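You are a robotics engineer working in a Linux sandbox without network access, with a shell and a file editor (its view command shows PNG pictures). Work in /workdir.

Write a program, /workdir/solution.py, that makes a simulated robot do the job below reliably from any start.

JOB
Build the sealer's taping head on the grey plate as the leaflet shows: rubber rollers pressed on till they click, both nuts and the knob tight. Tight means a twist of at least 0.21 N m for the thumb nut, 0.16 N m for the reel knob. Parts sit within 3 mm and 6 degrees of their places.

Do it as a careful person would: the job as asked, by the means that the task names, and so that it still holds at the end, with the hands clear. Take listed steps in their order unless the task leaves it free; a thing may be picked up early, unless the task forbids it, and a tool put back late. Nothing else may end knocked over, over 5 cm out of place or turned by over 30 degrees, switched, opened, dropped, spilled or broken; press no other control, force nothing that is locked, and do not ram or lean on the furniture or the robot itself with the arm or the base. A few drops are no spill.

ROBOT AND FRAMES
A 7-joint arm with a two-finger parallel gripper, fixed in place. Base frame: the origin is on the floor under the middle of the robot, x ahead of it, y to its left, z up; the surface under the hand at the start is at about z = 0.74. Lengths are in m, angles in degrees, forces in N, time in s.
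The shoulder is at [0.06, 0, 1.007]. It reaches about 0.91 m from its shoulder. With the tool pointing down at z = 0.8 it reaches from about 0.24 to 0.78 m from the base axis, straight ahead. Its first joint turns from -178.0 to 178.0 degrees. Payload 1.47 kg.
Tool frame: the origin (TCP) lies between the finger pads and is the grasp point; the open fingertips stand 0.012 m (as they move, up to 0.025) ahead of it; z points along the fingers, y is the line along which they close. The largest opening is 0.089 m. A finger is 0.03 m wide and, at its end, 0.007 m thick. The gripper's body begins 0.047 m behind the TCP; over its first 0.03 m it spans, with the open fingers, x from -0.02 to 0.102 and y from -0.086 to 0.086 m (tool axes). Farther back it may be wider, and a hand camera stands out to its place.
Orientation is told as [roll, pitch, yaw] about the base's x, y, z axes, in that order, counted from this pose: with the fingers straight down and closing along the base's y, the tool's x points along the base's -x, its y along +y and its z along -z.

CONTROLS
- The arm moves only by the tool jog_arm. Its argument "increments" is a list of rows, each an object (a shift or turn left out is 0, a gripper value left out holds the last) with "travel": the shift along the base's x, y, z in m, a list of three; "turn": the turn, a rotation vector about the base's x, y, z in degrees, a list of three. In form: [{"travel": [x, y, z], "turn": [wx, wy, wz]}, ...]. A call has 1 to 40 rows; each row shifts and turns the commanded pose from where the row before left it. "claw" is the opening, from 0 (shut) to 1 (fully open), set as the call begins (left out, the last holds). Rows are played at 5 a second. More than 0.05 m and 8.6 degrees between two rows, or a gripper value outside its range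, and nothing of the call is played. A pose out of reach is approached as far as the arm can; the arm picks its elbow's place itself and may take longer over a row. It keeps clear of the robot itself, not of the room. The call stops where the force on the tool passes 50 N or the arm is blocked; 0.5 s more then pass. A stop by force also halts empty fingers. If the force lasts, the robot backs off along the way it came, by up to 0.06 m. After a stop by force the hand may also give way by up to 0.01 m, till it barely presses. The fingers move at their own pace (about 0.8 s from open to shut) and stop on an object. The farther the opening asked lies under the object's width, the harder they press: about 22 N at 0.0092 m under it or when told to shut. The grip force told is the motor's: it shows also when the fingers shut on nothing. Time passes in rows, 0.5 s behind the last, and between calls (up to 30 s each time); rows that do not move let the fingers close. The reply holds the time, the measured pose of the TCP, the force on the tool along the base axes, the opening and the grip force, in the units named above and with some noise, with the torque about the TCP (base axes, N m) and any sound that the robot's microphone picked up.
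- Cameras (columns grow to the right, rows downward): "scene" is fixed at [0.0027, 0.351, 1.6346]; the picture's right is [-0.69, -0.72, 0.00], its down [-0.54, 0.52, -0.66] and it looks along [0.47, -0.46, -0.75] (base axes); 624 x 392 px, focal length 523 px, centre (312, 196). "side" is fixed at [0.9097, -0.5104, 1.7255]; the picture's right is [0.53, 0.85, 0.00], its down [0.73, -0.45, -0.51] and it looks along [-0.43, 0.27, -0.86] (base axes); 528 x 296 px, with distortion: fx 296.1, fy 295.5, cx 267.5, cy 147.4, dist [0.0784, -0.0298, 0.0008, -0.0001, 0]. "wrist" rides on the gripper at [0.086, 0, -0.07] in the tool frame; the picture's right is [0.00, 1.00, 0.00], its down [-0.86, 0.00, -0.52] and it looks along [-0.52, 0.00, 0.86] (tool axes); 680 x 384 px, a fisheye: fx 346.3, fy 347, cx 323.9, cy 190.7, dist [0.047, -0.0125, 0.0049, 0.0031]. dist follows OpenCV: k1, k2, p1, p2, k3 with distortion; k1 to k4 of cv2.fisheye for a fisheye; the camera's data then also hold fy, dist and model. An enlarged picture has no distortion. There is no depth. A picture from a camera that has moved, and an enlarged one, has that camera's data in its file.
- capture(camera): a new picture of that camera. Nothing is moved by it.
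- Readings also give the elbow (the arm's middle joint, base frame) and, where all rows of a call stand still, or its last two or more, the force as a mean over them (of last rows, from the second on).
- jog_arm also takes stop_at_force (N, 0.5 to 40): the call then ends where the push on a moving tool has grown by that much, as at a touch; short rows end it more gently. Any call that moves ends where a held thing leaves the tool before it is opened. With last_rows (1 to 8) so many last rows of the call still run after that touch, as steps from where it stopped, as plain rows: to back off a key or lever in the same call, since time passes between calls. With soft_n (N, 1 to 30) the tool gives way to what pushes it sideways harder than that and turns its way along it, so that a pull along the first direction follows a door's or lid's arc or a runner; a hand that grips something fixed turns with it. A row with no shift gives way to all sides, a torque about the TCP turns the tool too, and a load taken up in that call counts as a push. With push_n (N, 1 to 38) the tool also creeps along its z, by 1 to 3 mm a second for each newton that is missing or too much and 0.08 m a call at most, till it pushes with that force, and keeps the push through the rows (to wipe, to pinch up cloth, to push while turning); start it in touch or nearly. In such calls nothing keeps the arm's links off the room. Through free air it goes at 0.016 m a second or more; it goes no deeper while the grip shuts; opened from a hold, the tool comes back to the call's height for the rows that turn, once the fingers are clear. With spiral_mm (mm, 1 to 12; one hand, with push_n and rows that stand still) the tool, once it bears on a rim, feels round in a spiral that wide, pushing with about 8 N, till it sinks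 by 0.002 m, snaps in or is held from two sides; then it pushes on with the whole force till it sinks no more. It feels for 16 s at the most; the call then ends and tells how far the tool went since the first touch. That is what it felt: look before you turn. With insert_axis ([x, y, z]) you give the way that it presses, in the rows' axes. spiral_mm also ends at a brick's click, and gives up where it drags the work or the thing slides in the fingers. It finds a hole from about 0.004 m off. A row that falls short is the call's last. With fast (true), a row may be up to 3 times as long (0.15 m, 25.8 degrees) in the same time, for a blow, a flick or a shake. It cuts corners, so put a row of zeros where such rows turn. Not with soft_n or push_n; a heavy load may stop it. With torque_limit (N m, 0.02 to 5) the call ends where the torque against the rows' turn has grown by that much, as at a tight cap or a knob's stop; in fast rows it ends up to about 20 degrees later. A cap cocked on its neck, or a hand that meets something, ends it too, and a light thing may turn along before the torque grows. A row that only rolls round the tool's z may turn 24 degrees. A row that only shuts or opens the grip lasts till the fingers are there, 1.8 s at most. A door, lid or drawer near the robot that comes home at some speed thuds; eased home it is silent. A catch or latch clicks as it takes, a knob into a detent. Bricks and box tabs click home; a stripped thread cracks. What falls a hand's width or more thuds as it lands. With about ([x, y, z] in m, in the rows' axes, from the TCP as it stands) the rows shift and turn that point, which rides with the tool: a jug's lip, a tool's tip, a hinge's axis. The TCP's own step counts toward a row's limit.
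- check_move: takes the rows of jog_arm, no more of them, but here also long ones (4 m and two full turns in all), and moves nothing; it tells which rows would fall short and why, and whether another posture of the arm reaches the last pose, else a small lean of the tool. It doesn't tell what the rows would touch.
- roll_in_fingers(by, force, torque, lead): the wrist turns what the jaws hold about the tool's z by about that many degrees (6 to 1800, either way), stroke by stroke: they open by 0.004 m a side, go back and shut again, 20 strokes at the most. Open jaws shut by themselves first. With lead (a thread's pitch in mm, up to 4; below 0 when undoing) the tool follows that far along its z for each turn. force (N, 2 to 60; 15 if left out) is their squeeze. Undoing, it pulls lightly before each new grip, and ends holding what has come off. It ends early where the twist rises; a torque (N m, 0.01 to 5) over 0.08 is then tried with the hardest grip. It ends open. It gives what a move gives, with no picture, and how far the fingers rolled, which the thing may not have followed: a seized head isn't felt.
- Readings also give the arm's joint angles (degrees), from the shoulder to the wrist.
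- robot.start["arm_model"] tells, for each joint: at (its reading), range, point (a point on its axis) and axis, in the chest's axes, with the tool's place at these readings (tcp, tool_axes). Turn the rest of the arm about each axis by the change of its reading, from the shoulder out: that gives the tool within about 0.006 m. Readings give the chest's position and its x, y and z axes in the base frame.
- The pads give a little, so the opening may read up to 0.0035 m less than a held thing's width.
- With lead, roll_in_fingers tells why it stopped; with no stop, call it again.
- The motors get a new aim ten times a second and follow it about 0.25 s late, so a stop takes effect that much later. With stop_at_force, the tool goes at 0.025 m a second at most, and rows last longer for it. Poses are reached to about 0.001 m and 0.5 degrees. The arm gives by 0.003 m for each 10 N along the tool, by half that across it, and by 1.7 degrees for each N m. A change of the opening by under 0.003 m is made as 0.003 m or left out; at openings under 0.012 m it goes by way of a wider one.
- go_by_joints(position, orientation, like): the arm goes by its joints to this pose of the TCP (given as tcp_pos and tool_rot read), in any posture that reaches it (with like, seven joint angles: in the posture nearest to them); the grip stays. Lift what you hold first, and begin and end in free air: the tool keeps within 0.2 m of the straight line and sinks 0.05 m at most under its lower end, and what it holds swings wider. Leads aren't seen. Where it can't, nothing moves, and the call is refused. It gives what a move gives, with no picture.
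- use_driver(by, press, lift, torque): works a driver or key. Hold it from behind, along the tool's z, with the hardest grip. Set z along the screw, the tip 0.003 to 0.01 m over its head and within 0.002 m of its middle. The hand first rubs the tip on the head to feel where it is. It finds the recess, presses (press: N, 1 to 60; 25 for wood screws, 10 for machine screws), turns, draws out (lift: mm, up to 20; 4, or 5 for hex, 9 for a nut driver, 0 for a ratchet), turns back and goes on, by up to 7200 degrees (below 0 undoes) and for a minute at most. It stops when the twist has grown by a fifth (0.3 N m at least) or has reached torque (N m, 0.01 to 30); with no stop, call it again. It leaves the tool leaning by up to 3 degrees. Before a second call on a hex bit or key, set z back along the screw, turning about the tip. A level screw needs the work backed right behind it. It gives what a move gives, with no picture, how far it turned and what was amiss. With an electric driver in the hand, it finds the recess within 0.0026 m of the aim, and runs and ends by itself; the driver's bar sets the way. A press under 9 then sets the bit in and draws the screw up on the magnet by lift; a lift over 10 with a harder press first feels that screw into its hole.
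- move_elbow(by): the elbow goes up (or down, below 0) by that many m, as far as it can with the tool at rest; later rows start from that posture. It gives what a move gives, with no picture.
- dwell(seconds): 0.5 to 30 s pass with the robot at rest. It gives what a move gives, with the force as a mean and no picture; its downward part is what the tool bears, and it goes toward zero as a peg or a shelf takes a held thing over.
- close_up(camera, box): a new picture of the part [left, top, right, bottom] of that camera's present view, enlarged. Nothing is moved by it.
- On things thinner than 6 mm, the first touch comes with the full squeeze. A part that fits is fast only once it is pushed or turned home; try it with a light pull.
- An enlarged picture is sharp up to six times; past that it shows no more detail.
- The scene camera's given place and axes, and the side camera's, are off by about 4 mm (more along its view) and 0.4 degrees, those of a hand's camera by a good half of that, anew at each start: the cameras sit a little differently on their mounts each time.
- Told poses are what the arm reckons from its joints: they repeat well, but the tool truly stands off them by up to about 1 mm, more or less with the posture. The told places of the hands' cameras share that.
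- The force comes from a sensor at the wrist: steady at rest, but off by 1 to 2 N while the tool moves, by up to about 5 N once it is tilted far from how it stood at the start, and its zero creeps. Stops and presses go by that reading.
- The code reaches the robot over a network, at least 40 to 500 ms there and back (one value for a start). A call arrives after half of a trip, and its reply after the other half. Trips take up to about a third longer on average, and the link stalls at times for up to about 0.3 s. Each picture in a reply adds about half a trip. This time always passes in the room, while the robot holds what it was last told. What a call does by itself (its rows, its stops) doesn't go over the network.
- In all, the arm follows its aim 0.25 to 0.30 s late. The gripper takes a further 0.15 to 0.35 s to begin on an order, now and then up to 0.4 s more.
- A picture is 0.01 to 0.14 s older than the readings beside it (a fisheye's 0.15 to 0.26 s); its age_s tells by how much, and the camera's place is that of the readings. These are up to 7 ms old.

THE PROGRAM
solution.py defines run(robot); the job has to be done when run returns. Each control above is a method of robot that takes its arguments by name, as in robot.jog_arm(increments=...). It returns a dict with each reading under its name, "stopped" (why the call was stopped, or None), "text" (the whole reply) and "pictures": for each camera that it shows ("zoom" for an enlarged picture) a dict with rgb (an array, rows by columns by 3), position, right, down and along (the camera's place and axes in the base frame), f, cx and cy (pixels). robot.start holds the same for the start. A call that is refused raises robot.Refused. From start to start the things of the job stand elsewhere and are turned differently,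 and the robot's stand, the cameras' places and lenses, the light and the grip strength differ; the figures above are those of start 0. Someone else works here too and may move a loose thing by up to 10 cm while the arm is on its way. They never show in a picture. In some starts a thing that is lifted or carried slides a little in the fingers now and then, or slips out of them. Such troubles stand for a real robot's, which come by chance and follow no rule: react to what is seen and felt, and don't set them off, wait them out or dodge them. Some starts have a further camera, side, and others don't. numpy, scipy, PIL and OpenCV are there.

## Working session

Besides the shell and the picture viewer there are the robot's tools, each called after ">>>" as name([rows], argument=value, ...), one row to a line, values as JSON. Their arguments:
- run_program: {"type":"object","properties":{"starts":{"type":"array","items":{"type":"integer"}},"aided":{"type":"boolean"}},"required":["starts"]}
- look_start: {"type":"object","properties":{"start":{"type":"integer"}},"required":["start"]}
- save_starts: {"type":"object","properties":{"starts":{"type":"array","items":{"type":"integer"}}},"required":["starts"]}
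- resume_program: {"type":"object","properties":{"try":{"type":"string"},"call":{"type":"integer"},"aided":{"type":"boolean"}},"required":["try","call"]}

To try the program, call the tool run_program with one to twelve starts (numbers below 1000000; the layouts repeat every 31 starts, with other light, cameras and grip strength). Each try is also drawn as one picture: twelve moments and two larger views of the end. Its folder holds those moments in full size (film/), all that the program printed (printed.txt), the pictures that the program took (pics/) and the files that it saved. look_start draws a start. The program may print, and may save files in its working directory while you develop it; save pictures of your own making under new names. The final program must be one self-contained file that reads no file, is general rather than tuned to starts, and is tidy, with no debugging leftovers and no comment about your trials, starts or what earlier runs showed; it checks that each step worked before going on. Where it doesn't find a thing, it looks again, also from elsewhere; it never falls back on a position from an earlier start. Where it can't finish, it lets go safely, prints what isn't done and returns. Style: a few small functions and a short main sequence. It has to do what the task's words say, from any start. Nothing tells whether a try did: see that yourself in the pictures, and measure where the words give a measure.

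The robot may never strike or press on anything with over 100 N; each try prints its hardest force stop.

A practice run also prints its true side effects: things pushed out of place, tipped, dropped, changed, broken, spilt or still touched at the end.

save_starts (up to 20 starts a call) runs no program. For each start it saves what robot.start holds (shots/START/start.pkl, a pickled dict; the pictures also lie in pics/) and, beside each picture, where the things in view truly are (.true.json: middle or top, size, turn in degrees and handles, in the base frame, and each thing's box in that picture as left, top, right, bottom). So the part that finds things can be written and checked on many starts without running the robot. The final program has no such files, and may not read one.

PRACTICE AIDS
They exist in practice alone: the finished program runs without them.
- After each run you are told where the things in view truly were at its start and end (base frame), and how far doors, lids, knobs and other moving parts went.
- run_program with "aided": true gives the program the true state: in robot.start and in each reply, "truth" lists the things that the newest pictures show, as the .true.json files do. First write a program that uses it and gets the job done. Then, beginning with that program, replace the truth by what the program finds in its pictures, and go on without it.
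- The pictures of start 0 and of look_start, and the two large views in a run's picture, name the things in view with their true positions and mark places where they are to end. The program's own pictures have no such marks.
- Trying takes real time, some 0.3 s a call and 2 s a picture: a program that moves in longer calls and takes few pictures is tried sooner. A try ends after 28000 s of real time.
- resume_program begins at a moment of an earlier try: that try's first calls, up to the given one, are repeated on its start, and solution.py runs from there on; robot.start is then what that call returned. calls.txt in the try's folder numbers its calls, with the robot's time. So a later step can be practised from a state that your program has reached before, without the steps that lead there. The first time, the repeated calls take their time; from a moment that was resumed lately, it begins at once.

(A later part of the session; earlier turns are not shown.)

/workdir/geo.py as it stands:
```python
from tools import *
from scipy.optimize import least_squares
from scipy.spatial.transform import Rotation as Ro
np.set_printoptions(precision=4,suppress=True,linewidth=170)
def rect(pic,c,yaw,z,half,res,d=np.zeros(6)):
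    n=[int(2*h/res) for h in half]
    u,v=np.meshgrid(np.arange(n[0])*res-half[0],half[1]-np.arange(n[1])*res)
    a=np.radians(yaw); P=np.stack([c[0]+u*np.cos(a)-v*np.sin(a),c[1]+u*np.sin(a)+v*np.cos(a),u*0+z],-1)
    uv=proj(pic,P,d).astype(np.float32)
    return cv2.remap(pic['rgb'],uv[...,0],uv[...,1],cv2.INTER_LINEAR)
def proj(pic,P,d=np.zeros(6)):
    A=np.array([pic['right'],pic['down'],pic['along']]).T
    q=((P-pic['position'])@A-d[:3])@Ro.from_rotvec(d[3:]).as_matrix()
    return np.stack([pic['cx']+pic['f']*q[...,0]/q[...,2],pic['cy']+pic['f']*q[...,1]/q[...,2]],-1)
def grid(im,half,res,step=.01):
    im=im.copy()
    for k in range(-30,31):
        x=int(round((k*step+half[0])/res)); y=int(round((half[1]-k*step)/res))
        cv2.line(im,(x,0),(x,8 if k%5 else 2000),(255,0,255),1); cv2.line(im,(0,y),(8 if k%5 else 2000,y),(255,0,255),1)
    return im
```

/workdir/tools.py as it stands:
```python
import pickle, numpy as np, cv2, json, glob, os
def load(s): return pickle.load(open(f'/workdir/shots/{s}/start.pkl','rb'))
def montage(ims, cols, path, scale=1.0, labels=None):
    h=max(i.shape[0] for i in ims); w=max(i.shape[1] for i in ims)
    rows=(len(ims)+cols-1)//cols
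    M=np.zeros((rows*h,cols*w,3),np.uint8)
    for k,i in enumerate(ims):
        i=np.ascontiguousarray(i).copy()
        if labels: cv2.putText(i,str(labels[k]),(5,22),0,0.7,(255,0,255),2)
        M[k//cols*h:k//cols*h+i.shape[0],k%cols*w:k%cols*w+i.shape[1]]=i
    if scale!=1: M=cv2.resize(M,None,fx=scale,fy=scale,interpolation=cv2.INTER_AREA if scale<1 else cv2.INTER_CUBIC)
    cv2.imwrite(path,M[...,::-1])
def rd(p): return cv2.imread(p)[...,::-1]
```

>>> run_program(starts=[1,3,5,6,8,9,11,12,15,16,17,19])

```text
start 1: the program ran to its end; ended at 191 s after 154 calls; force stops 0; side effects: none; picture: runs/009_start1/film.png
truly, at the start (base frame, m): taping head plate middle [0.475, 0.295, 0.784], turned -49.0 degrees; long swing arm middle [0.157, 0.563, 0.77], turned 126.0 degrees; short swing arm middle [0.123, 0.457, 0.77], turned 124.0 degrees; knurled roller middle [0.262, 0.473, 0.767], turned 148.0 degrees; guide roller middle [0.335, 0.546, 0.775], turned -81.0 degrees; spacer tube middle [0.577, 0.391, 0.769], turned 117.0 degrees; spacer tube middle [0.191, 0.421, 0.769], turned -45.0 degrees; wiping brush middle [0.271, 0.406, 0.764], turned -124.0 degrees; cover plate middle [0.399, 0.17, 0.748], turned -42.0 degrees; reel hub middle [0.763, 0.298, 0.772], turned -45.0 degrees; parcel tape roll middle [0.667, 0.053, 0.764], turned -59.0 degrees; rubber roller middle [0.455, 0.551, 0.757], turned -80.0 degrees; rubber roller middle [0.06, 0.535, 0.757], turned 9.0 degrees; thumb nut middle [0.835, -0.039, 0.747], turned 124.0 degrees; thumb nut middle [0.723, 0.166, 0.747], turned -6.0 degrees; reel knob middle [0.753, -0.027, 0.75], turned 84.0 degrees
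truly, at the end (base frame, m): taping head plate middle [0.475, 0.295, 0.784], turned -49.0 degrees; long swing arm middle [0.157, 0.563, 0.77], turned 126.0 degrees; short swing arm middle [0.123, 0.457, 0.77], turned 124.0 degrees; knurled roller middle [0.262, 0.473, 0.767], turned 148.0 degrees; guide roller middle [0.335, 0.546, 0.775], turned -81.0 degrees; spacer tube middle [0.577, 0.391, 0.769], turned 117.0 degrees; spacer tube middle [0.191, 0.421, 0.769], turned -45.0 degrees; wiping brush middle [0.271, 0.406, 0.764], turned -124.0 degrees; cover plate middle [0.399, 0.17, 0.748], turned -42.0 degrees; reel hub middle [0.763, 0.298, 0.772], turned -45.0 degrees; parcel tape roll middle [0.667, 0.053, 0.764], turned -59.0 degrees; rubber roller middle [0.455, 0.551, 0.757], turned -80.0 degrees; rubber roller middle [0.06, 0.535, 0.757], turned 9.0 degrees; thumb nut middle [0.835, -0.039, 0.747], turned 124.0 degrees; thumb nut middle [0.723, 0.166, 0.747], turned -6.0 degrees; reel knob middle [0.753, -0.027, 0.75], turned 84.0 degrees

start 3: the program ran to its end; ended at 35 s after 31 calls; force stops 0; side effects: none; picture: runs/009_start3/film.png
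truly, at the start (base frame, m): taping head plate middle [0.488, -0.238, 0.784], turned -94.0 degrees; long swing arm middle [0.472, 0.309, 0.77], turned 37.0 degrees; short swing arm middle [0.295, 0.127, 0.77], turned -108.0 degrees; knurled roller middle [0.379, 0.019, 0.767], turned -10.0 degrees; guide roller middle [0.58, 0.042, 0.775], turned 117.0 degrees; spacer tube middle [0.442, 0.032, 0.769], turned 78.0 degrees; spacer tube middle [0.536, 0.236, 0.769], turned 174.0 degrees; wiping brush middle [0.631, -0.044, 0.764], turned 60.0 degrees; cover plate middle [0.325, -0.131, 0.748], turned -98.0 degrees; reel hub middle [0.485, -0.492, 0.772], turned 168.0 degrees; parcel tape roll middle [0.539, -0.69, 0.764], turned -24.0 degrees; rubber roller middle [0.365, 0.087, 0.757], turned 122.0 degrees; rubber roller middle [0.653, -0.148, 0.757], turned 27.0 degrees; thumb nut middle [0.412, -0.694, 0.747], turned 32.0 degrees; thumb nut middle [0.332, -0.454, 0.747], turned 6.0 degrees; reel knob middle [0.35, -0.579, 0.75], turned -125.0 degrees
truly, at the end (base frame, m): taping head plate middle [0.488, -0.238, 0.784], turned -94.0 degrees; long swing arm middle [0.472, 0.309, 0.77], turned 37.0 degrees; short swing arm middle [0.295, 0.127, 0.77], turned -108.0 degrees; knurled roller middle [0.379, 0.019, 0.767], turned -10.0 degrees; guide roller middle [0.58, 0.042, 0.775], turned 117.0 degrees; spacer tube middle [0.442, 0.032, 0.769], turned 78.0 degrees; spacer tube middle [0.536, 0.236, 0.769], turned 174.0 degrees; wiping brush middle [0.631, -0.044, 0.764], turned 60.0 degrees; cover plate middle [0.325, -0.131, 0.748], turned -98.0 degrees; reel hub middle [0.485, -0.492, 0.772], turned 168.0 degrees; parcel tape roll middle [0.539, -0.69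, 0.764], turned -24.0 degrees; rubber roller middle [0.365, 0.087, 0.757], turned 122.0 degrees; rubber roller middle [0.653, -0.148, 0.757], turned 27.0 degrees; thumb nut middle [0.412, -0.694, 0.747], turned 32.0 degrees; thumb nut middle [0.332, -0.454, 0.747], turned 6.0 degrees; reel knob middle [0.35, -0.579, 0.75], turned -125.0 degrees

start 5: the program ran to its end; ended at 29 s after 31 calls; force stops 0; side effects: none; picture: runs/009_start5/film.png
truly, at the start (base frame, m): taping head plate middle [0.555, 0.32, 0.784], turned -44.0 degrees; long swing arm middle [0.292, 0.406, 0.77], turned -32.0 degrees; short swing arm middle [0.179, 0.39, 0.77], turned -24.0 degrees; knurled roller middle [0.569, 0.483, 0.767], turned -178.0 degrees; guide roller middle [0.199, 0.615, 0.767], turned 14.0 degrees; spacer tube middle [0.608, 0.457, 0.769], turned 145.0 degrees; spacer tube middle [0.34, 0.337, 0.769], turned 26.0 degrees; wiping brush middle [0.282, 0.325, 0.764], turned -52.0 degrees; cover plate middle [0.462, 0.166, 0.748], turned -9.0 degrees; reel hub middle [0.727, 0.108, 0.772], turned -173.0 degrees; parcel tape roll middle [0.928, 0.115, 0.764], turned -55.0 degrees; rubber roller middle [0.209, 0.504, 0.757], turned 103.0 degrees; rubber roller middle [0.361, 0.63, 0.765], turned -80.0 degrees; thumb nut middle [0.813, -0.025, 0.747], turned 80.0 degrees; thumb nut middle [0.621, -0.041, 0.747], turned 58.0 degrees; reel knob middle [0.89, -0.047, 0.75], turned -147.0 degrees
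truly, at the end (base frame, m): taping head plate middle [0.555, 0.32, 0.784], turned -44.0 degrees; long swing arm middle [0.292, 0.406, 0.77], turned -32.0 degrees; short swing arm middle [0.179, 0.39, 0.77], turned -24.0 degrees; knurled roller middle [0.569, 0.483, 0.767], turned -178.0 degrees; guide roller middle [0.199, 0.615, 0.767], turned 14.0 degrees; spacer tube middle [0.608, 0.457, 0.769], turned 145.0 degrees; spacer tube middle [0.34, 0.337, 0.769], turned 26.0 degrees; wiping brush middle [0.282, 0.325, 0.764], turned -52.0 degrees; cover plate middle [0.462, 0.166, 0.748], turned -9.0 degrees; reel hub middle [0.727, 0.108, 0.772], turned -173.0 degrees; parcel tape roll middle [0.928, 0.115, 0.764], turned -55.0 degrees; rubber roller middle [0.209, 0.504, 0.757], turned 103.0 degrees; rubber roller middle [0.361, 0.63, 0.765], turned -80.0 degrees; thumb nut middle [0.813, -0.025, 0.747], turned 80.0 degrees; thumb nut middle [0.621, -0.041, 0.747], turned 58.0 degrees; reel knob middle [0.89, -0.047, 0.75], turned -147.0 degrees

start 6: the program ran to its end; ended at 43 s after 31 calls; force stops 0; side effects: none; picture: runs/009_start6/film.png
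truly, at the start (base frame, m): taping head plate middle [0.431, -0.21, 0.784], turned -91.0 degrees; long swing arm middle [0.296, 0.092, 0.77], turned -58.0 degrees; short swing arm middle [0.282, 0.3, 0.77], turned 44.0 degrees; knurled roller middle [0.582, -0.01, 0.767], turned -130.0 degrees; guide roller middle [0.409, 0.265, 0.767], turned -67.0 degrees; spacer tube middle [0.371, 0.043, 0.769], turned 104.0 degrees; spacer tube middle [0.573, -0.245, 0.769], turned -145.0 degrees; wiping brush middle [0.275, -0.049, 0.764], turned 17.0 degrees; cover plate middle [0.297, -0.21, 0.748], turned -85.0 degrees; reel hub middle [0.451, -0.474, 0.772], turned -130.0 degrees; parcel tape roll middle [0.423, -0.648, 0.764], turned -113.0 degrees; rubber roller middle [0.503, 0.132, 0.765], turned -70.0 degrees; rubber roller middle [0.607, 0.091, 0.757], turned 123.0 degrees; thumb nut middle [0.552, -0.321, 0.747], turned -153.0 degrees; thumb nut middle [0.298, -0.515, 0.747], turned 98.0 degrees; reel knob middle [0.275, -0.402, 0.75], turned -41.0 degrees
truly, at the end (base frame, m): taping head plate middle [0.431, -0.21, 0.784], turned -91.0 degrees; long swing arm middle [0.296, 0.092, 0.77], turned -58.0 degrees; short swing arm middle [0.282, 0.3, 0.77], turned 44.0 degrees; knurled roller middle [0.582, -0.01, 0.767], turned -130.0 degrees; guide roller middle [0.409, 0.265, 0.767], turned -67.0 degrees; spacer tube middle [0.371, 0.043, 0.769], turned 104.0 degrees; spacer tube middle [0.573, -0.245, 0.769], turned -145.0 degrees; wiping brush middle [0.275, -0.049, 0.764], turned 17.0 degrees; cover plate middle [0.297, -0.21, 0.748], turned -85.0 degrees; reel hub middle [0.451, -0.474, 0.772], turned -130.0 degrees; parcel tape roll middle [0.423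, -0.648, 0.764], turned -113.0 degrees; rubber roller middle [0.503, 0.132, 0.765], turned -70.0 degrees; rubber roller middle [0.607, 0.091, 0.757], turned 123.0 degrees; thumb nut middle [0.552, -0.321, 0.747], turned -153.0 degrees; thumb nut middle [0.298, -0.515, 0.747], turned 98.0 degrees; reel knob middle [0.275, -0.402, 0.75], turned -41.0 degrees

start 8: the program ran to its end; ended at 47 s after 33 calls; force stops 0; side effects: none; picture: runs/009_start8/film.png
truly, at the start (base frame, m): taping head plate middle [0.533, 0.352, 0.784], turned -61.0 degrees; long swing arm middle [0.291, 0.812, 0.77], turned 100.0 degrees; short swing arm middle [0.097, 0.489, 0.77], turned 98.0 degrees; knurled roller middle [0.211, 0.369, 0.767], turned -172.0 degrees; guide roller middle [0.184, 0.59, 0.767], turned -40.0 degrees; spacer tube middle [0.115, 0.398, 0.769], turned 150.0 degrees; spacer tube middle [0.372, 0.612, 0.777], turned -14.0 degrees; wiping brush middle [0.3, 0.429, 0.764], turned 70.0 degrees; cover plate middle [0.378, 0.23, 0.748], turned 153.0 degrees; reel hub middle [0.659, 0.118, 0.772], turned 144.0 degrees; parcel tape roll middle [0.868, 0.032, 0.764], turned -52.0 degrees; rubber roller middle [0.413, 0.702, 0.757], turned -100.0 degrees; rubber roller middle [0.206, 0.752, 0.757], turned -89.0 degrees; thumb nut middle [0.72, 0.211, 0.747], turned -114.0 degrees; thumb nut middle [0.525, 0.127, 0.747], turned -163.0 degrees; reel knob middle [0.549, 0.037, 0.75], turned -137.0 degrees
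truly, at the end (base frame, m): taping head plate middle [0.533, 0.352, 0.784], turned -61.0 degrees; long swing arm middle [0.291, 0.812, 0.77], turned 100.0 degrees; short swing arm middle [0.097, 0.489, 0.77], turned 98.0 degrees; knurled roller middle [0.211, 0.369, 0.767], turned -172.0 degrees; guide roller middle [0.184, 0.59, 0.767], turned -40.0 degrees; spacer tube middle [0.115, 0.398, 0.769], turned 150.0 degrees; spacer tube middle [0.372, 0.612, 0.777], turned -14.0 degrees; wiping brush middle [0.3, 0.429, 0.764], turned 70.0 degrees; cover plate middle [0.378, 0.23, 0.748], turned 153.0 degrees; reel hub middle [0.659, 0.118, 0.772], turned 144.0 degrees; parcel tape roll middle [0.868, 0.032, 0.764], turned -52.0 degrees; rubber roller middle [0.413, 0.702, 0.757], turned -100.0 degrees; rubber roller middle [0.206, 0.752, 0.757], turned -89.0 degrees; thumb nut middle [0.72, 0.211, 0.747], turned -114.0 degrees; thumb nut middle [0.525, 0.127, 0.747], turned -163.0 degrees; reel knob middle [0.549, 0.037, 0.75], turned -137.0 degrees

start 9: the program ran to its end; ended at 31 s after 30 calls; force stops 0; side effects: none; picture: runs/009_start9/film.png
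truly, at the start (base frame, m): taping head plate middle [0.542, 0.196, 0.784], turned -48.0 degrees; long swing arm middle [0.281, 0.295, 0.77], turned 16.0 degrees; short swing arm middle [0.147, 0.501, 0.77], turned -136.0 degrees; knurled roller middle [0.397, 0.58, 0.751], turned -43.0 degrees; guide roller middle [0.308, 0.496, 0.775], turned 69.0 degrees; spacer tube middle [0.279, 0.634, 0.769], turned -140.0 degrees; spacer tube middle [0.612, 0.325, 0.769], turned 38.0 degrees; wiping brush middle [0.206, 0.348, 0.764], turned -61.0 degrees; cover plate middle [0.438, 0.116, 0.748], turned -46.0 degrees; reel hub middle [0.814, 0.09, 0.772], turned 145.0 degrees; parcel tape roll middle [0.758, -0.056, 0.764], turned 20.0 degrees; rubber roller middle [0.537, 0.489, 0.757], turned 132.0 degrees; rubber roller middle [0.288, 0.174, 0.757], turned -53.0 degrees; thumb nut middle [0.667, -0.124, 0.747], turned 34.0 degrees; thumb nut middle [0.87, -0.169, 0.747], turned -11.0 degrees; reel knob middle [0.598, -0.052, 0.75], turned 71.0 degrees
truly, at the end (base frame, m): taping head plate middle [0.542, 0.196, 0.784], turned -48.0 degrees; long swing arm middle [0.281, 0.295, 0.77], turned 16.0 degrees; short swing arm middle [0.147, 0.501, 0.77], turned -136.0 degrees; knurled roller middle [0.397, 0.58, 0.751], turned -43.0 degrees; guide roller middle [0.308, 0.496, 0.775], turned 69.0 degrees; spacer tube middle [0.279, 0.634, 0.769], turned -140.0 degrees; spacer tube middle [0.612, 0.325, 0.769], turned 38.0 degrees; wiping brush middle [0.206, 0.348, 0.764], turned -61.0 degrees; cover plate middle [0.438, 0.116, 0.748], turned -46.0 degrees; reel hub middle [0.814, 0.09, 0.772], turned 145.0 degrees; parcel tape roll middle [0.758, -0.056, 0.764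], turned 20.0 degrees; rubber roller middle [0.537, 0.489, 0.757], turned 132.0 degrees; rubber roller middle [0.288, 0.174, 0.757], turned -53.0 degrees; thumb nut middle [0.667, -0.124, 0.747], turned 34.0 degrees; reel knob middle [0.598, -0.052, 0.75], turned 71.0 degrees

start 11: the program ran to its end; ended at 37 s after 31 calls; force stops 0; side effects: none; picture: runs/009_start11/film.png
truly, at the start (base frame, m): taping head plate middle [0.538, -0.127, 0.784], turned -85.0 degrees; long swing arm middle [0.354, 0.322, 0.77], turned 5.0 degrees; short swing arm middle [0.394, 0.242, 0.77], turned -128.0 degrees; knurled roller middle [0.288, 0.071, 0.767], turned 110.0 degrees; guide roller middle [0.441, 0.187, 0.75], turned -87.0 degrees; spacer tube middle [0.407, 0.052, 0.769], turned 88.0 degrees; spacer tube middle [0.505, 0.061, 0.754], turned 174.0 degrees; wiping brush middle [0.353, 0.06, 0.764], turned -42.0 degrees; cover plate middle [0.362, -0.167, 0.748], turned 90.0 degrees; reel hub middle [0.587, -0.394, 0.772], turned -95.0 degrees; parcel tape roll middle [0.603, -0.523, 0.764], turned 90.0 degrees; rubber roller middle [0.654, 0.126, 0.757], turned -149.0 degrees; rubber roller middle [0.67, 0.305, 0.757], turned -110.0 degrees; thumb nut middle [0.378, -0.472, 0.747], turned -106.0 degrees; thumb nut middle [0.498, -0.365, 0.747], turned -166.0 degrees; reel knob middle [0.436, -0.582, 0.75], turned -75.0 degrees
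truly, at the end (base frame, m): taping head plate middle [0.538, -0.127, 0.784], turned -85.0 degrees; long swing arm middle [0.354, 0.322, 0.77], turned 5.0 degrees; short swing arm middle [0.394, 0.242, 0.77], turned -128.0 degrees; knurled roller middle [0.288, 0.071, 0.767], turned 110.0 degrees; guide roller middle [0.441, 0.187, 0.75], turned -87.0 degrees; spacer tube middle [0.407, 0.052, 0.769], turned 88.0 degrees; spacer tube middle [0.505, 0.061, 0.754], turned 174.0 degrees; wiping brush middle [0.353, 0.06, 0.764], turned -42.0 degrees; cover plate middle [0.362, -0.167, 0.748], turned 90.0 degrees; reel hub middle [0.587, -0.394, 0.772], turned -95.0 degrees; parcel tape roll middle [0.603, -0.523, 0.764], turned 90.0 degrees; rubber roller middle [0.654, 0.126, 0.757], turned -149.0 degrees; rubber roller middle [0.67, 0.305, 0.757], turned -110.0 degrees; reel knob middle [0.436, -0.582, 0.75], turned -75.0 degrees

start 12: the program ran to its end; ended at 30 s after 31 calls; force stops 0; side effects: none; picture: runs/009_start12/film.png
truly, at the start (base frame, m): taping head plate middle [0.467, -0.247, 0.784], turned -86.0 degrees; long swing arm middle [0.431, 0.186, 0.77], turned -74.0 degrees; short swing arm middle [0.322, 0.063, 0.77], turned 174.0 degrees; knurled roller middle [0.678, 0.082, 0.767], turned -135.0 degrees; guide roller middle [0.635, -0.139, 0.767], turned 95.0 degrees; spacer tube middle [0.525, 0.092, 0.777], turned 68.0 degrees; spacer tube middle [0.361, 0.19, 0.769], turned -123.0 degrees; wiping brush middle [0.384, -0.013, 0.764], turned 3.0 degrees; cover plate middle [0.313, -0.184, 0.748], turned -74.0 degrees; reel hub middle [0.506, -0.517, 0.772], turned 160.0 degrees; parcel tape roll middle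 [0.465, -0.669, 0.764], turned 145.0 degrees; rubber roller middle [0.675, 0.2, 0.757], turned -11.0 degrees; rubber roller middle [0.637, -0.307, 0.757], turned 78.0 degrees; thumb nut middle [0.316, -0.386, 0.747], turned 75.0 degrees; thumb nut middle [0.588, -0.669, 0.747], turned 157.0 degrees; reel knob middle [0.394, -0.538, 0.75], turned 39.0 degrees
truly, at the end (base frame, m): taping head plate middle [0.467, -0.247, 0.784], turned -86.0 degrees; long swing arm middle [0.431, 0.186, 0.77], turned -74.0 degrees; short swing arm middle [0.322, 0.063, 0.77], turned 174.0 degrees; knurled roller middle [0.678, 0.082, 0.767], turned -135.0 degrees; guide roller middle [0.635, -0.139, 0.767], turned 95.0 degrees; spacer tube middle [0.525, 0.092, 0.777], turned 68.0 degrees; spacer tube middle [0.361, 0.19, 0.769], turned -123.0 degrees; wiping brush middle [0.384, -0.013, 0.764], turned 3.0 degrees; cover plate middle [0.313, -0.184, 0.748], turned -74.0 degrees; reel hub middle [0.506, -0.517, 0.772], turned 160.0 degrees; parcel tape roll middle [0.465, -0.669, 0.764], turned 145.0 degrees; rubber roller middle [0.675, 0.2, 0.757], turned -11.0 degrees; rubber roller middle [0.637, -0.307, 0.757], turned 78.0 degrees; thumb nut middle [0.316, -0.386, 0.747], turned 75.0 degrees; thumb nut middle [0.588, -0.669, 0.747], turned 157.0 degrees; reel knob middle [0.394, -0.538, 0.75], turned 39.0 degrees

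start 15: the program ran to its end; ended at 27 s after 31 calls; force stops 0; side effects: none; picture: runs/009_start15/film.png
truly, at the start (base frame, m): taping head plate middle [0.539, 0.161, 0.784], turned 133.0 degrees; long swing arm middle [0.261, 0.602, 0.77], turned 134.0 degrees; short swing arm middle [0.293, 0.272, 0.77], turned 147.0 degrees; knurled roller middle [0.554, 0.331, 0.767], turned 53.0 degrees; guide roller middle [0.17, 0.446, 0.767], turned -179.0 degrees; spacer tube middle [0.454, 0.522, 0.748], turned -46.0 degrees; spacer tube middle [0.632, 0.263, 0.769], turned 41.0 degrees; wiping brush middle [0.231, 0.391, 0.764], turned -122.0 degrees; cover plate middle [0.712, 0.266, 0.748], turned -40.0 degrees; reel hub middle [0.797, -0.002, 0.772], turned -62.0 degrees; parcel tape roll middle [0.926, -0.096, 0.764], turned 71.0 degrees; rubber roller middle [0.369, 0.462, 0.765], turned 175.0 degrees; rubber roller middle [0.385, 0.091, 0.757], turned 168.0 degrees; thumb nut middle [0.619, -0.117, 0.747], turned 122.0 degrees; thumb nut middle [0.858, 0.18, 0.747], turned 55.0 degrees; reel knob middle [0.7, -0.085, 0.75], turned 173.0 degrees
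truly, at the end (base frame, m): taping head plate middle [0.539, 0.161, 0.784], turned 133.0 degrees; long swing arm middle [0.261, 0.602, 0.77], turned 134.0 degrees; short swing arm middle [0.293, 0.272, 0.77], turned 147.0 degrees; knurled roller middle [0.554, 0.331, 0.767], turned 53.0 degrees; guide roller middle [0.17, 0.446, 0.767], turned -179.0 degrees; spacer tube middle [0.454, 0.522, 0.748], turned -46.0 degrees; spacer tube middle [0.632, 0.263, 0.769], turned 41.0 degrees; wiping brush middle [0.231, 0.391, 0.764], turned -122.0 degrees; cover plate middle [0.712, 0.266, 0.748], turned -40.0 degrees; reel hub middle [0.797, -0.002, 0.772], turned -62.0 degrees; parcel tape roll middle [0.926, -0.096, 0.764], turned 71.0 degrees; rubber roller middle [0.369, 0.462, 0.765], turned 175.0 degrees; rubber roller middle [0.385, 0.091, 0.757], turned 168.0 degrees; thumb nut middle [0.619, -0.117, 0.747], turned 122.0 degrees; thumb nut middle [0.858, 0.18, 0.747], turned 55.0 degrees; reel knob middle [0.7, -0.085, 0.75], turned 173.0 degrees

start 16: the program ran to its end; ended at 27 s after 31 calls; force stops 0; side effects: none; picture: runs/009_start16/film.png
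truly, at the start (base frame, m): taping head plate middle [0.56, 0.229, 0.784], turned -46.0 degrees; long swing arm middle [0.162, 0.5, 0.77], turned 137.0 degrees; short swing arm middle [0.153, 0.381, 0.77], turned -156.0 degrees; knurled roller middle [0.556, 0.402, 0.767], turned 52.0 degrees; guide roller middle [0.11, 0.421, 0.767], turned -73.0 degrees; spacer tube middle [0.507, 0.499, 0.769], turned -9.0 degrees; spacer tube middle [0.338, 0.465, 0.777], turned 137.0 degrees; wiping brush middle [0.286, 0.376, 0.764], turned -103.0 degrees; cover plate middle [0.349, 0.17, 0.748], turned -64.0 degrees; reel hub middle [0.762, 0.1, 0.772], turned -43.0 degrees; parcel tape roll middle [0.883, 0.003, 0.764], turned 10.0 degrees; rubber roller middle [0.212, 0.543, 0.757], turned -169.0 degrees; rubber roller middle [0.413, 0.419, 0.765], turned 110.0 degrees; thumb nut middle [0.614, -0.1, 0.747], turned -24.0 degrees; thumb nut middle [0.725, 0.307, 0.747], turned -137.0 degrees; reel knob middle [0.777, -0.188, 0.75], turned 159.0 degrees
truly, at the end (base frame, m): taping head plate middle [0.56, 0.229, 0.784], turned -46.0 degrees; long swing arm middle [0.162, 0.5, 0.77], turned 137.0 degrees; short swing arm middle [0.153, 0.381, 0.77], turned -156.0 degrees; knurled roller middle [0.556, 0.402, 0.767], turned 52.0 degrees; guide roller middle [0.11, 0.421, 0.767], turned -73.0 degrees; spacer tube middle [0.507, 0.499, 0.769], turned -9.0 degrees; spacer tube middle [0.338, 0.465, 0.777], turned 137.0 degrees; wiping brush middle [0.286, 0.376, 0.764], turned -103.0 degrees; cover plate middle [0.349, 0.17, 0.748], turned -64.0 degrees; reel hub middle [0.762, 0.1, 0.772], turned -43.0 degrees; parcel tape roll middle [0.883, 0.003, 0.764], turned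 10.0 degrees; rubber roller middle [0.212, 0.543, 0.757], turned -169.0 degrees; rubber roller middle [0.413, 0.419, 0.765], turned 110.0 degrees; thumb nut middle [0.614, -0.1, 0.747], turned -24.0 degrees; thumb nut middle [0.725, 0.307, 0.747], turned -137.0 degrees; reel knob middle [0.777, -0.188, 0.75], turned 159.0 degrees

start 17: the program ran to its end; ended at 29 s after 31 calls; force stops 0; side effects: none; picture: runs/009_start17/film.png
truly, at the start (base frame, m): taping head plate middle [0.493, -0.201, 0.784], turned -88.0 degrees; long swing arm middle [0.361, 0.202, 0.77], turned 144.0 degrees; short swing arm middle [0.405, 0.001, 0.77], turned 178.0 degrees; knurled roller middle [0.588, -0.003, 0.775], turned -144.0 degrees; guide roller middle [0.558, 0.297, 0.767], turned -40.0 degrees; spacer tube middle [0.32, 0.128, 0.769], turned 132.0 degrees; spacer tube middle [0.465, 0.152, 0.769], turned -136.0 degrees; wiping brush middle [0.314, 0.015, 0.764], turned 34.0 degrees; cover plate middle [0.32, -0.303, 0.748], turned 82.0 degrees; reel hub middle [0.521, -0.493, 0.772], turned -17.0 degrees; parcel tape roll middle [0.578, -0.681, 0.764], turned 81.0 degrees; rubber roller middle [0.502, 0.281, 0.757], turned -168.0 degrees; rubber roller middle [0.338, -0.122, 0.757], turned 36.0 degrees; thumb nut middle [0.635, -0.282, 0.747], turned -2.0 degrees; thumb nut middle [0.414, -0.637, 0.747], turned 176.0 degrees; reel knob middle [0.299, -0.503, 0.75], turned 129.0 degrees
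truly, at the end (base frame, m): taping head plate middle [0.493, -0.201, 0.784], turned -88.0 degrees; long swing arm middle [0.361, 0.202, 0.77], turned 144.0 degrees; short swing arm middle [0.405, 0.001, 0.77], turned 178.0 degrees; knurled roller middle [0.588, -0.003, 0.775], turned -144.0 degrees; guide roller middle [0.558, 0.297, 0.767], turned -40.0 degrees; spacer tube middle [0.32, 0.128, 0.769], turned 132.0 degrees; spacer tube middle [0.465, 0.152, 0.769], turned -136.0 degrees; wiping brush middle [0.314, 0.015, 0.764], turned 34.0 degrees; cover plate middle [0.32, -0.303, 0.748], turned 82.0 degrees; reel hub middle [0.521, -0.493, 0.772], turned -17.0 degrees; parcel tape roll middle [0.578, -0.681, 0.764], turned 81.0 degrees; rubber roller middle [0.502, 0.281, 0.757], turned -168.0 degrees; rubber roller middle [0.338, -0.122, 0.757], turned 36.0 degrees; thumb nut middle [0.635, -0.282, 0.747], turned -2.0 degrees; thumb nut middle [0.414, -0.637, 0.747], turned 176.0 degrees; reel knob middle [0.299, -0.503, 0.75], turned 129.0 degrees

start 19: the program ran to its end; ended at 44 s after 31 calls; force stops 0; side effects: none; picture: runs/009_start19/film.png
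truly, at the start (base frame, m): taping head plate middle [0.524, 0.209, 0.784], turned 144.0 degrees; long swing arm middle [0.214, 0.433, 0.77], turned 95.0 degrees; short swing arm middle [0.214, 0.612, 0.77], turned 69.0 degrees; knurled roller middle [0.068, 0.463, 0.767], turned 149.0 degrees; guide roller middle [0.433, 0.487, 0.775], turned -22.0 degrees; spacer tube middle [0.26, 0.221, 0.769], turned 38.0 degrees; spacer tube middle [0.497, 0.461, 0.769], turned -175.0 degrees; wiping brush middle [0.458, 0.536, 0.764], turned -70.0 degrees; cover plate middle [0.44, 0.084, 0.748], turned -46.0 degrees; reel hub middle [0.72, 0.024, 0.772], turned -53.0 degrees; parcel tape roll middle [0.929, -0.061, 0.764], turned -109.0 degrees; rubber roller middle [0.307, 0.331, 0.757], turned -26.0 degrees; rubber roller middle [0.597, 0.364, 0.757], turned 94.0 degrees; thumb nut middle [0.7, 0.232, 0.747], turned -127.0 degrees; thumb nut middle [0.917, 0.13, 0.747], turned 107.0 degrees; reel knob middle [0.723, -0.105, 0.75], turned 39.0 degrees
truly, at the end (base frame, m): taping head plate middle [0.524, 0.209, 0.784], turned 144.0 degrees; long swing arm middle [0.214, 0.433, 0.77], turned 95.0 degrees; short swing arm middle [0.214, 0.612, 0.77], turned 69.0 degrees; knurled roller middle [0.068, 0.463, 0.767], turned 149.0 degrees; guide roller middle [0.433, 0.487, 0.775], turned -22.0 degrees; spacer tube middle [0.26, 0.221, 0.769], turned 38.0 degrees; spacer tube middle [0.497, 0.461, 0.769], turned -175.0 degrees; wiping brush middle [0.458, 0.536, 0.764], turned -70.0 degrees; cover plate middle [0.44, 0.084, 0.748], turned -46.0 degrees; reel hub middle [0.72, 0.024, 0.772], turned -53.0 degrees; parcel tape roll middle [0.929, -0.061, 0.764], turned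 -109.0 degrees; rubber roller middle [0.307, 0.331, 0.757], turned -26.0 degrees; rubber roller middle [0.597, 0.364, 0.757], turned 94.0 degrees; thumb nut middle [0.7, 0.232, 0.747], turned -127.0 degrees; thumb nut middle [0.917, 0.13, 0.747], turned 107.0 degrees; reel knob middle [0.723, -0.105, 0.75], turned 39.0 degrees
```

```bash
cd /workdir; cat runs/009_start1/motion.txt | awk 'NR%2==0'
```

```text
1 [-5.4  3.6 13. ] [ 0.4  1.2 -0.4] [ 0.2  1.3 -0.6] [-0.1, -0.1] -0.1
3 [-23.3  -2.2 -12.5] [ 0.3  0.4 -0.7] [ 0.3  0.5 -0.7] [-0.1, 0.0] -0.1
5 [-1.3 13.7 -6.7] [ 0.1  1.1 -0.4] [ 0.4  1.2 -0.5] [0.0, 0.0] -0.0
7 [ -4.6   2.2 -10.1] [-0.1  0.9 -0.2] [-0.3  0.6 -0.3] [0.0, 0.0] 0.3
9 [-6.5 -1.3  7.8] [-0.3  0.9 -0.2] [-0.2  0.9 -0.4] [-0.1, 0.0] 0.2
11 [ 2.6 -3.1 14.6] [-0.2  1.2 -0.5] [-0.2  1.1 -0.8] [-0.2, 0.0] -0.1
13 [ -0.    6.6 -12.9] [-0.1  1.  -1.3] [ 0.4  0.9 -0.7] [-0.1, 0.0] -0.0
15 [ -4.4 -11.7  17.4] [ 0.4  0.8 -0.5] [ 0.4  1.  -0.7] [-0.2, 0.0] 0.1
17 [  6.3 -22.    0.5] [-0.1  1.   0.1] [ 0.   1.  -0.1] [-0.2, -0.1] -0.2
19 [-6.6  9.4  0.5] [-0.3  0.8 -0.5] [-0.3  0.8 -0.7] [-0.2, 0.0] 0.1
21 [-2.6  1.3  1.2] [ 0.2  0.7 -0.3] [ 0.3  0.7 -0.4] [-0.2, 0.0] 0.1
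23 [-0.9 -1.5  0.5] [ 0.3  1.3 -0.4] [ 0.3  1.3 -0.4] [-0.2, 0.0] 0.0
25 [ 1.   2.  -0.3] [-0.1  0.8 -0.3] [-0.1  0.7 -0.2] [-0.2, 0.0] 0.0
27 [-4.5  0.8 -1.2] [-0.2  1.3 -0.4] [-0.   1.4 -0.4] [-0.2, 0.0] 0.2
29 [2.8 1.5 1.7] [-0.3  0.8 -0.7] [-0.2  0.8 -0.6] [-0.2, 0.0] 0.1
31 [-0.3 -1.5 -2.8] [ 0.2  1.3 -0.5] [ 0.2  1.2 -0.5] [-0.2, 0.0] 0.0
33 [ 0.7  2.6 -0. ] [ 0.4  1.2 -0.3] [ 0.5  1.2 -0.3] [-0.2, 0.0] -0.0
35 [0.7 0.8 0.7] [-0.1  1.1 -0.6] [-0.1  1.  -0.5] [-0.2, 0.0] -0.1
37 [-1.6  2.2 -0.6] [-0.2  0.7 -0.7] [-0.   1.6 -0.6] [-0.2, 0.0] -0.1
39 [ 0.6 -0.2 -2.4] [-0.3  1.5 -0.9] [-0.4  1.5 -0.8] [-0.2, 0.0] 0.2
41 [ 0.9 -0.   0. ] [-0.6  0.8 -0.2] [-0.6  0.8 -0.2] [-0.2, 0.0] 0.4
43 [0.5 0.2 0.3] [ 0.1  1.  -0.3] [ 0.1  1.  -0.3] [-0.2, 0.0] 0.4
45 [-0.1 -0.5  0.3] [-0.   0.9 -0.8] [-0.   0.9 -0.8] [-0.2, 0.0] -0.1
47 [ 0.2 -0.2 -1. ] [ 0.   0.8 -0.4] [ 0.   0.8 -0.4] [-0.2, 0.0] -0.1
49 [-0.6 -0.3 -0.2] [ 0.1  1.4 -0.1] [ 0.2  1.4 -0.1] [-0.2, 0.0] 0.2
51 [ 0.4 -0.2  0.1] [-0.1  1.6 -0.4] [-0.1  1.6 -0.4] [-0.2, 0.0] 0.3
53 [-0.4  0.3 -0.1] [ 0.6  0.6 -0.4] [ 0.6  0.6 -0.4] [-0.2, 0.0] -0.0
55 [-0.  -1.  -0.3] [-0.5  1.2 -0.6] [-0.5  1.2 -0.6] [-0.2, 0.0] 0.1
57 [-0.2 -0.5 -0.3] [-0.   1.9  0.2] [-0.   1.9  0.2] [-0.2, 0.0] 0.3
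59 [-0.9 -0.5 -1.6] [ 0.5  1.7 -0.7] [ 0.4  1.7 -0.7] [-0.2, 0.0] -0.0
```

```bash
cd /workdir
python3 - <<'E'
from tools import *
ims=[];lab=[]
for s,i in ((1,5),(3,2),(5,4),(6,2),(8,5),(9,5),(11,3),(12,3),(15,5),(16,5),(17,3),(19,5)):
    L=[l for l in pickle.load(open(f'runs/009_start{s}/log.pkl','rb')) if l['tag']=='survey']
    ims.append(L[i]['pic']['rgb']); lab.append(s)
montage(ims,3,'tmp/a.png',.9,lab)
E
```

```text
(no output)
```

View /workdir/tmp/a.png

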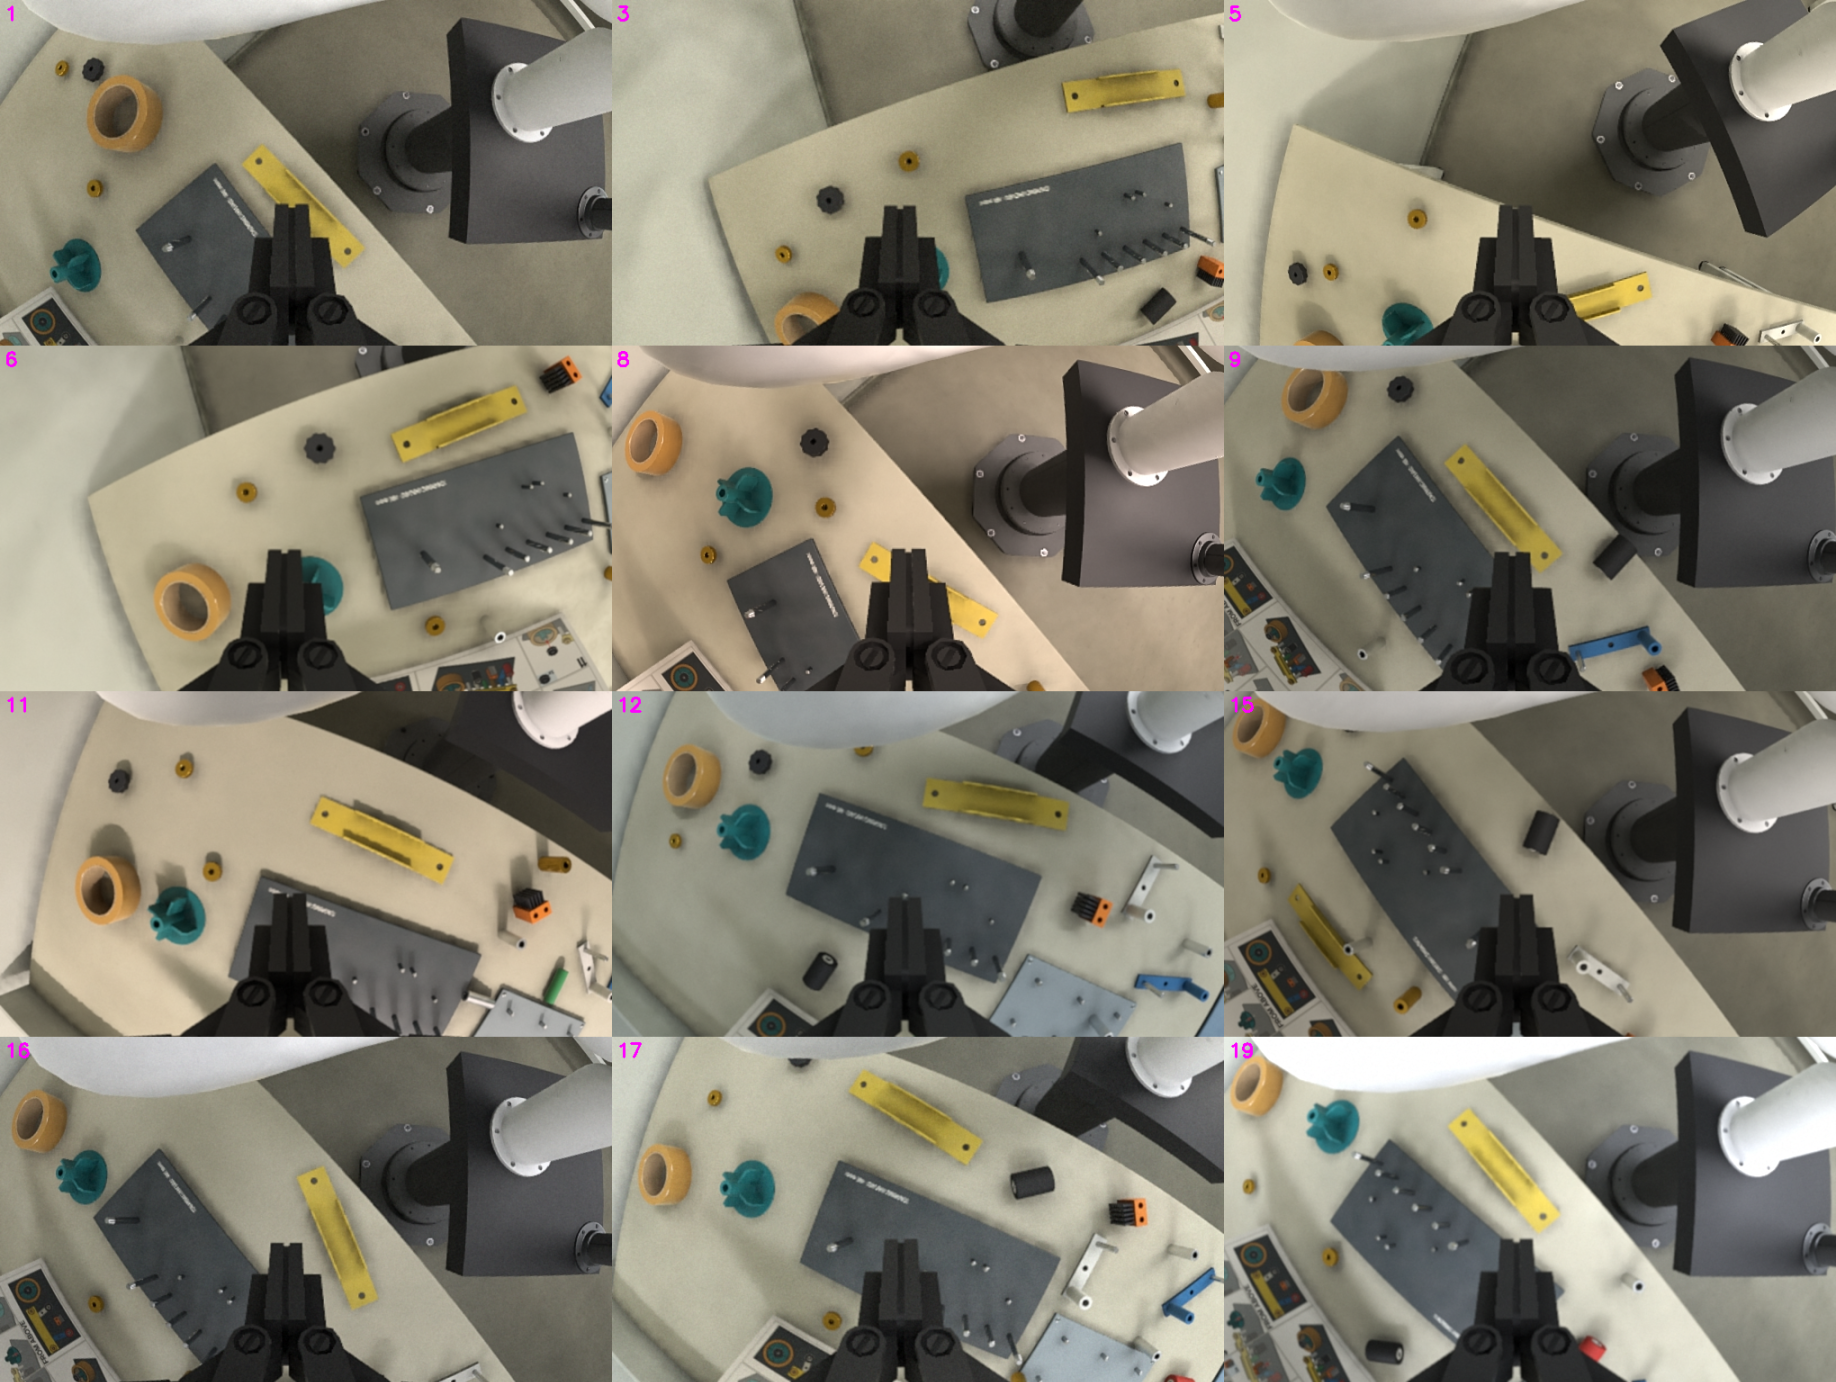

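```bash
cd /workdir; python3 - <<'E'
from geo import *
for s in (1,3,5):
    L=[l for l in pickle.load(open(f'runs/009_start{s}/log.pkl','rb')) if l['tag']=='survey']
    for l in L: print(s,l['q'],l['pic']['position'],l['pic']['along'],l['pic']['right'])
E
cat runs/009_start3/printed.txt | head
```

```text
1 [93.7, -64.4, -73.8, 66.0, -82.2, 139.5, -175.5] [ 0.3208 -0.386   1.1542] [ 0.0351 -0.2311 -0.9723] [ 0.3568  0.9117 -0.2038]
1 [96.1, -70.3, -65.4, 66.3, -91.2, 145.5, -175.1] [ 0.3222 -0.3843  1.1539] [ 0.0374 -0.2307 -0.9723] [ 0.3484  0.9149 -0.2037]
1 [96.5, -71.7, -63.4, 68.2, -91.8, 146.6, -175.1] [ 0.3255 -0.3776  1.153 ] [ 0.0465 -0.2209 -0.9742] [ 0.3126  0.9295 -0.1958]
1 [113.7, -79.1, -54.1, 91.6, -84.4, 155.4, -175.4] [ 0.3999 -0.21    1.1573] [ 0.0913 -0.1411 -0.9858] [-0.4046  0.8993 -0.1662]
1 [140.6, -79.1, -53.2, 100.7, -74.0, 156.1, -175.2] [ 0.4263 -0.0086  1.1596] [ 0.0899 -0.0717 -0.9934] [-0.8966  0.4284 -0.1121]
1 [165.1, -79.4, -52.5, 102.4, -70.1, 156.8, -175.3] [0.3882 0.1421 1.1615] [ 0.0728 -0.0383 -0.9967] [-0.9963 -0.0474 -0.0709]
1 [175.3, -76.1, -54.1, 105.9, -64.7, 152.5, -175.1] [0.3302 0.2097 1.1612] [ 0.0728 -0.0207 -0.9971] [-0.9495 -0.3075 -0.063 ]
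3 [-85.2, 66.8, 109.6, 65.7, -85.7, 142.2, -175.6] [ 0.3204 -0.3868  1.1547] [ 0.0351 -0.2236 -0.974 ] [ 0.3486  0.9162 -0.1978]
3 [-84.1, 69.9, 114.2, 66.3, -90.3, 145.2, -175.4] [ 0.3206 -0.3857  1.1541] [ 0.0371 -0.2239 -0.9739] [ 0.3416  0.9187 -0.1982]
3 [-85.2, 67.0, 109.9, 67.9, -84.6, 142.1, -175.6] [ 0.3251 -0.379   1.1531] [ 0.0394 -0.2162 -0.9756] [ 0.3092  0.9311 -0.1938]
3 [-64.8, 79.2, 126.1, 92.0, -83.8, 155.7, -175.3] [ 0.4025 -0.2017  1.1573] [ 0.0903 -0.1345 -0.9868] [-0.4373  0.8848 -0.1606]
3 [-39.6, 79.0, 126.6, 100.2, -74.0, 156.2, -175.4] [ 0.4264 -0.0127  1.1596] [ 0.0822 -0.0745 -0.9938] [-0.8929  0.4374 -0.1067]
3 [-14.6, 79.4, 127.5, 102.8, -70.0, 156.3, -175.3] [0.385  0.1438 1.1603] [ 0.0727 -0.0324 -0.9968] [-0.9958 -0.0578 -0.0708]
3 [11.3, 79.7, 127.8, 103.6, -67.8, 156.5, -175.4] [0.2861 0.269  1.1601] [ 0.0556 -0.0118 -0.9984] [-0.8549 -0.5171 -0.0416]
5 [93.5, -65.3, -72.3, 66.8, -83.4, 140.2, -175.5] [ 0.3201 -0.3871  1.1543] [ 0.0394 -0.2347 -0.9712] [ 0.3462  0.915  -0.207 ]
5 [96.6, -71.4, -63.6, 66.5, -93.1, 146.7, -175.5] [ 0.3219 -0.3864  1.1539] [ 0.0372 -0.2287 -0.9728] [ 0.3393  0.9185 -0.203 ]
5 [97.5, -73.7, -60.5, 68.4, -95.0, 148.6, -175.3] [ 0.3256 -0.3794  1.1526] [ 0.0491 -0.2202 -0.9742] [ 0.3078  0.9313 -0.195 ]
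5 [114.5, -79.4, -53.8, 91.7, -84.1, 155.7, -175.2] [ 0.4014 -0.2075  1.1571] [ 0.0903 -0.1358 -0.9866] [-0.4204  0.8929 -0.1614]
5 [140.5, -79.1, -53.0, 100.6, -74.1, 156.1, -175.2] [ 0.4264 -0.0119  1.1605] [ 0.0906 -0.0716 -0.9933] [-0.8955  0.4305 -0.1127]
5 [165.5, -79.2, -52.6, 102.7, -69.9, 156.3, -175.3] [0.3858 0.1442 1.1609] [ 0.0724 -0.0346 -0.9968] [-0.9958 -0.0587 -0.0703]
5 [175.3, -76.8, -53.6, 105.7, -65.3, 152.8, -175.4] [0.3338 0.2066 1.1605] [ 0.0648 -0.0145 -0.9978] [-0.9498 -0.3075 -0.0573]
```

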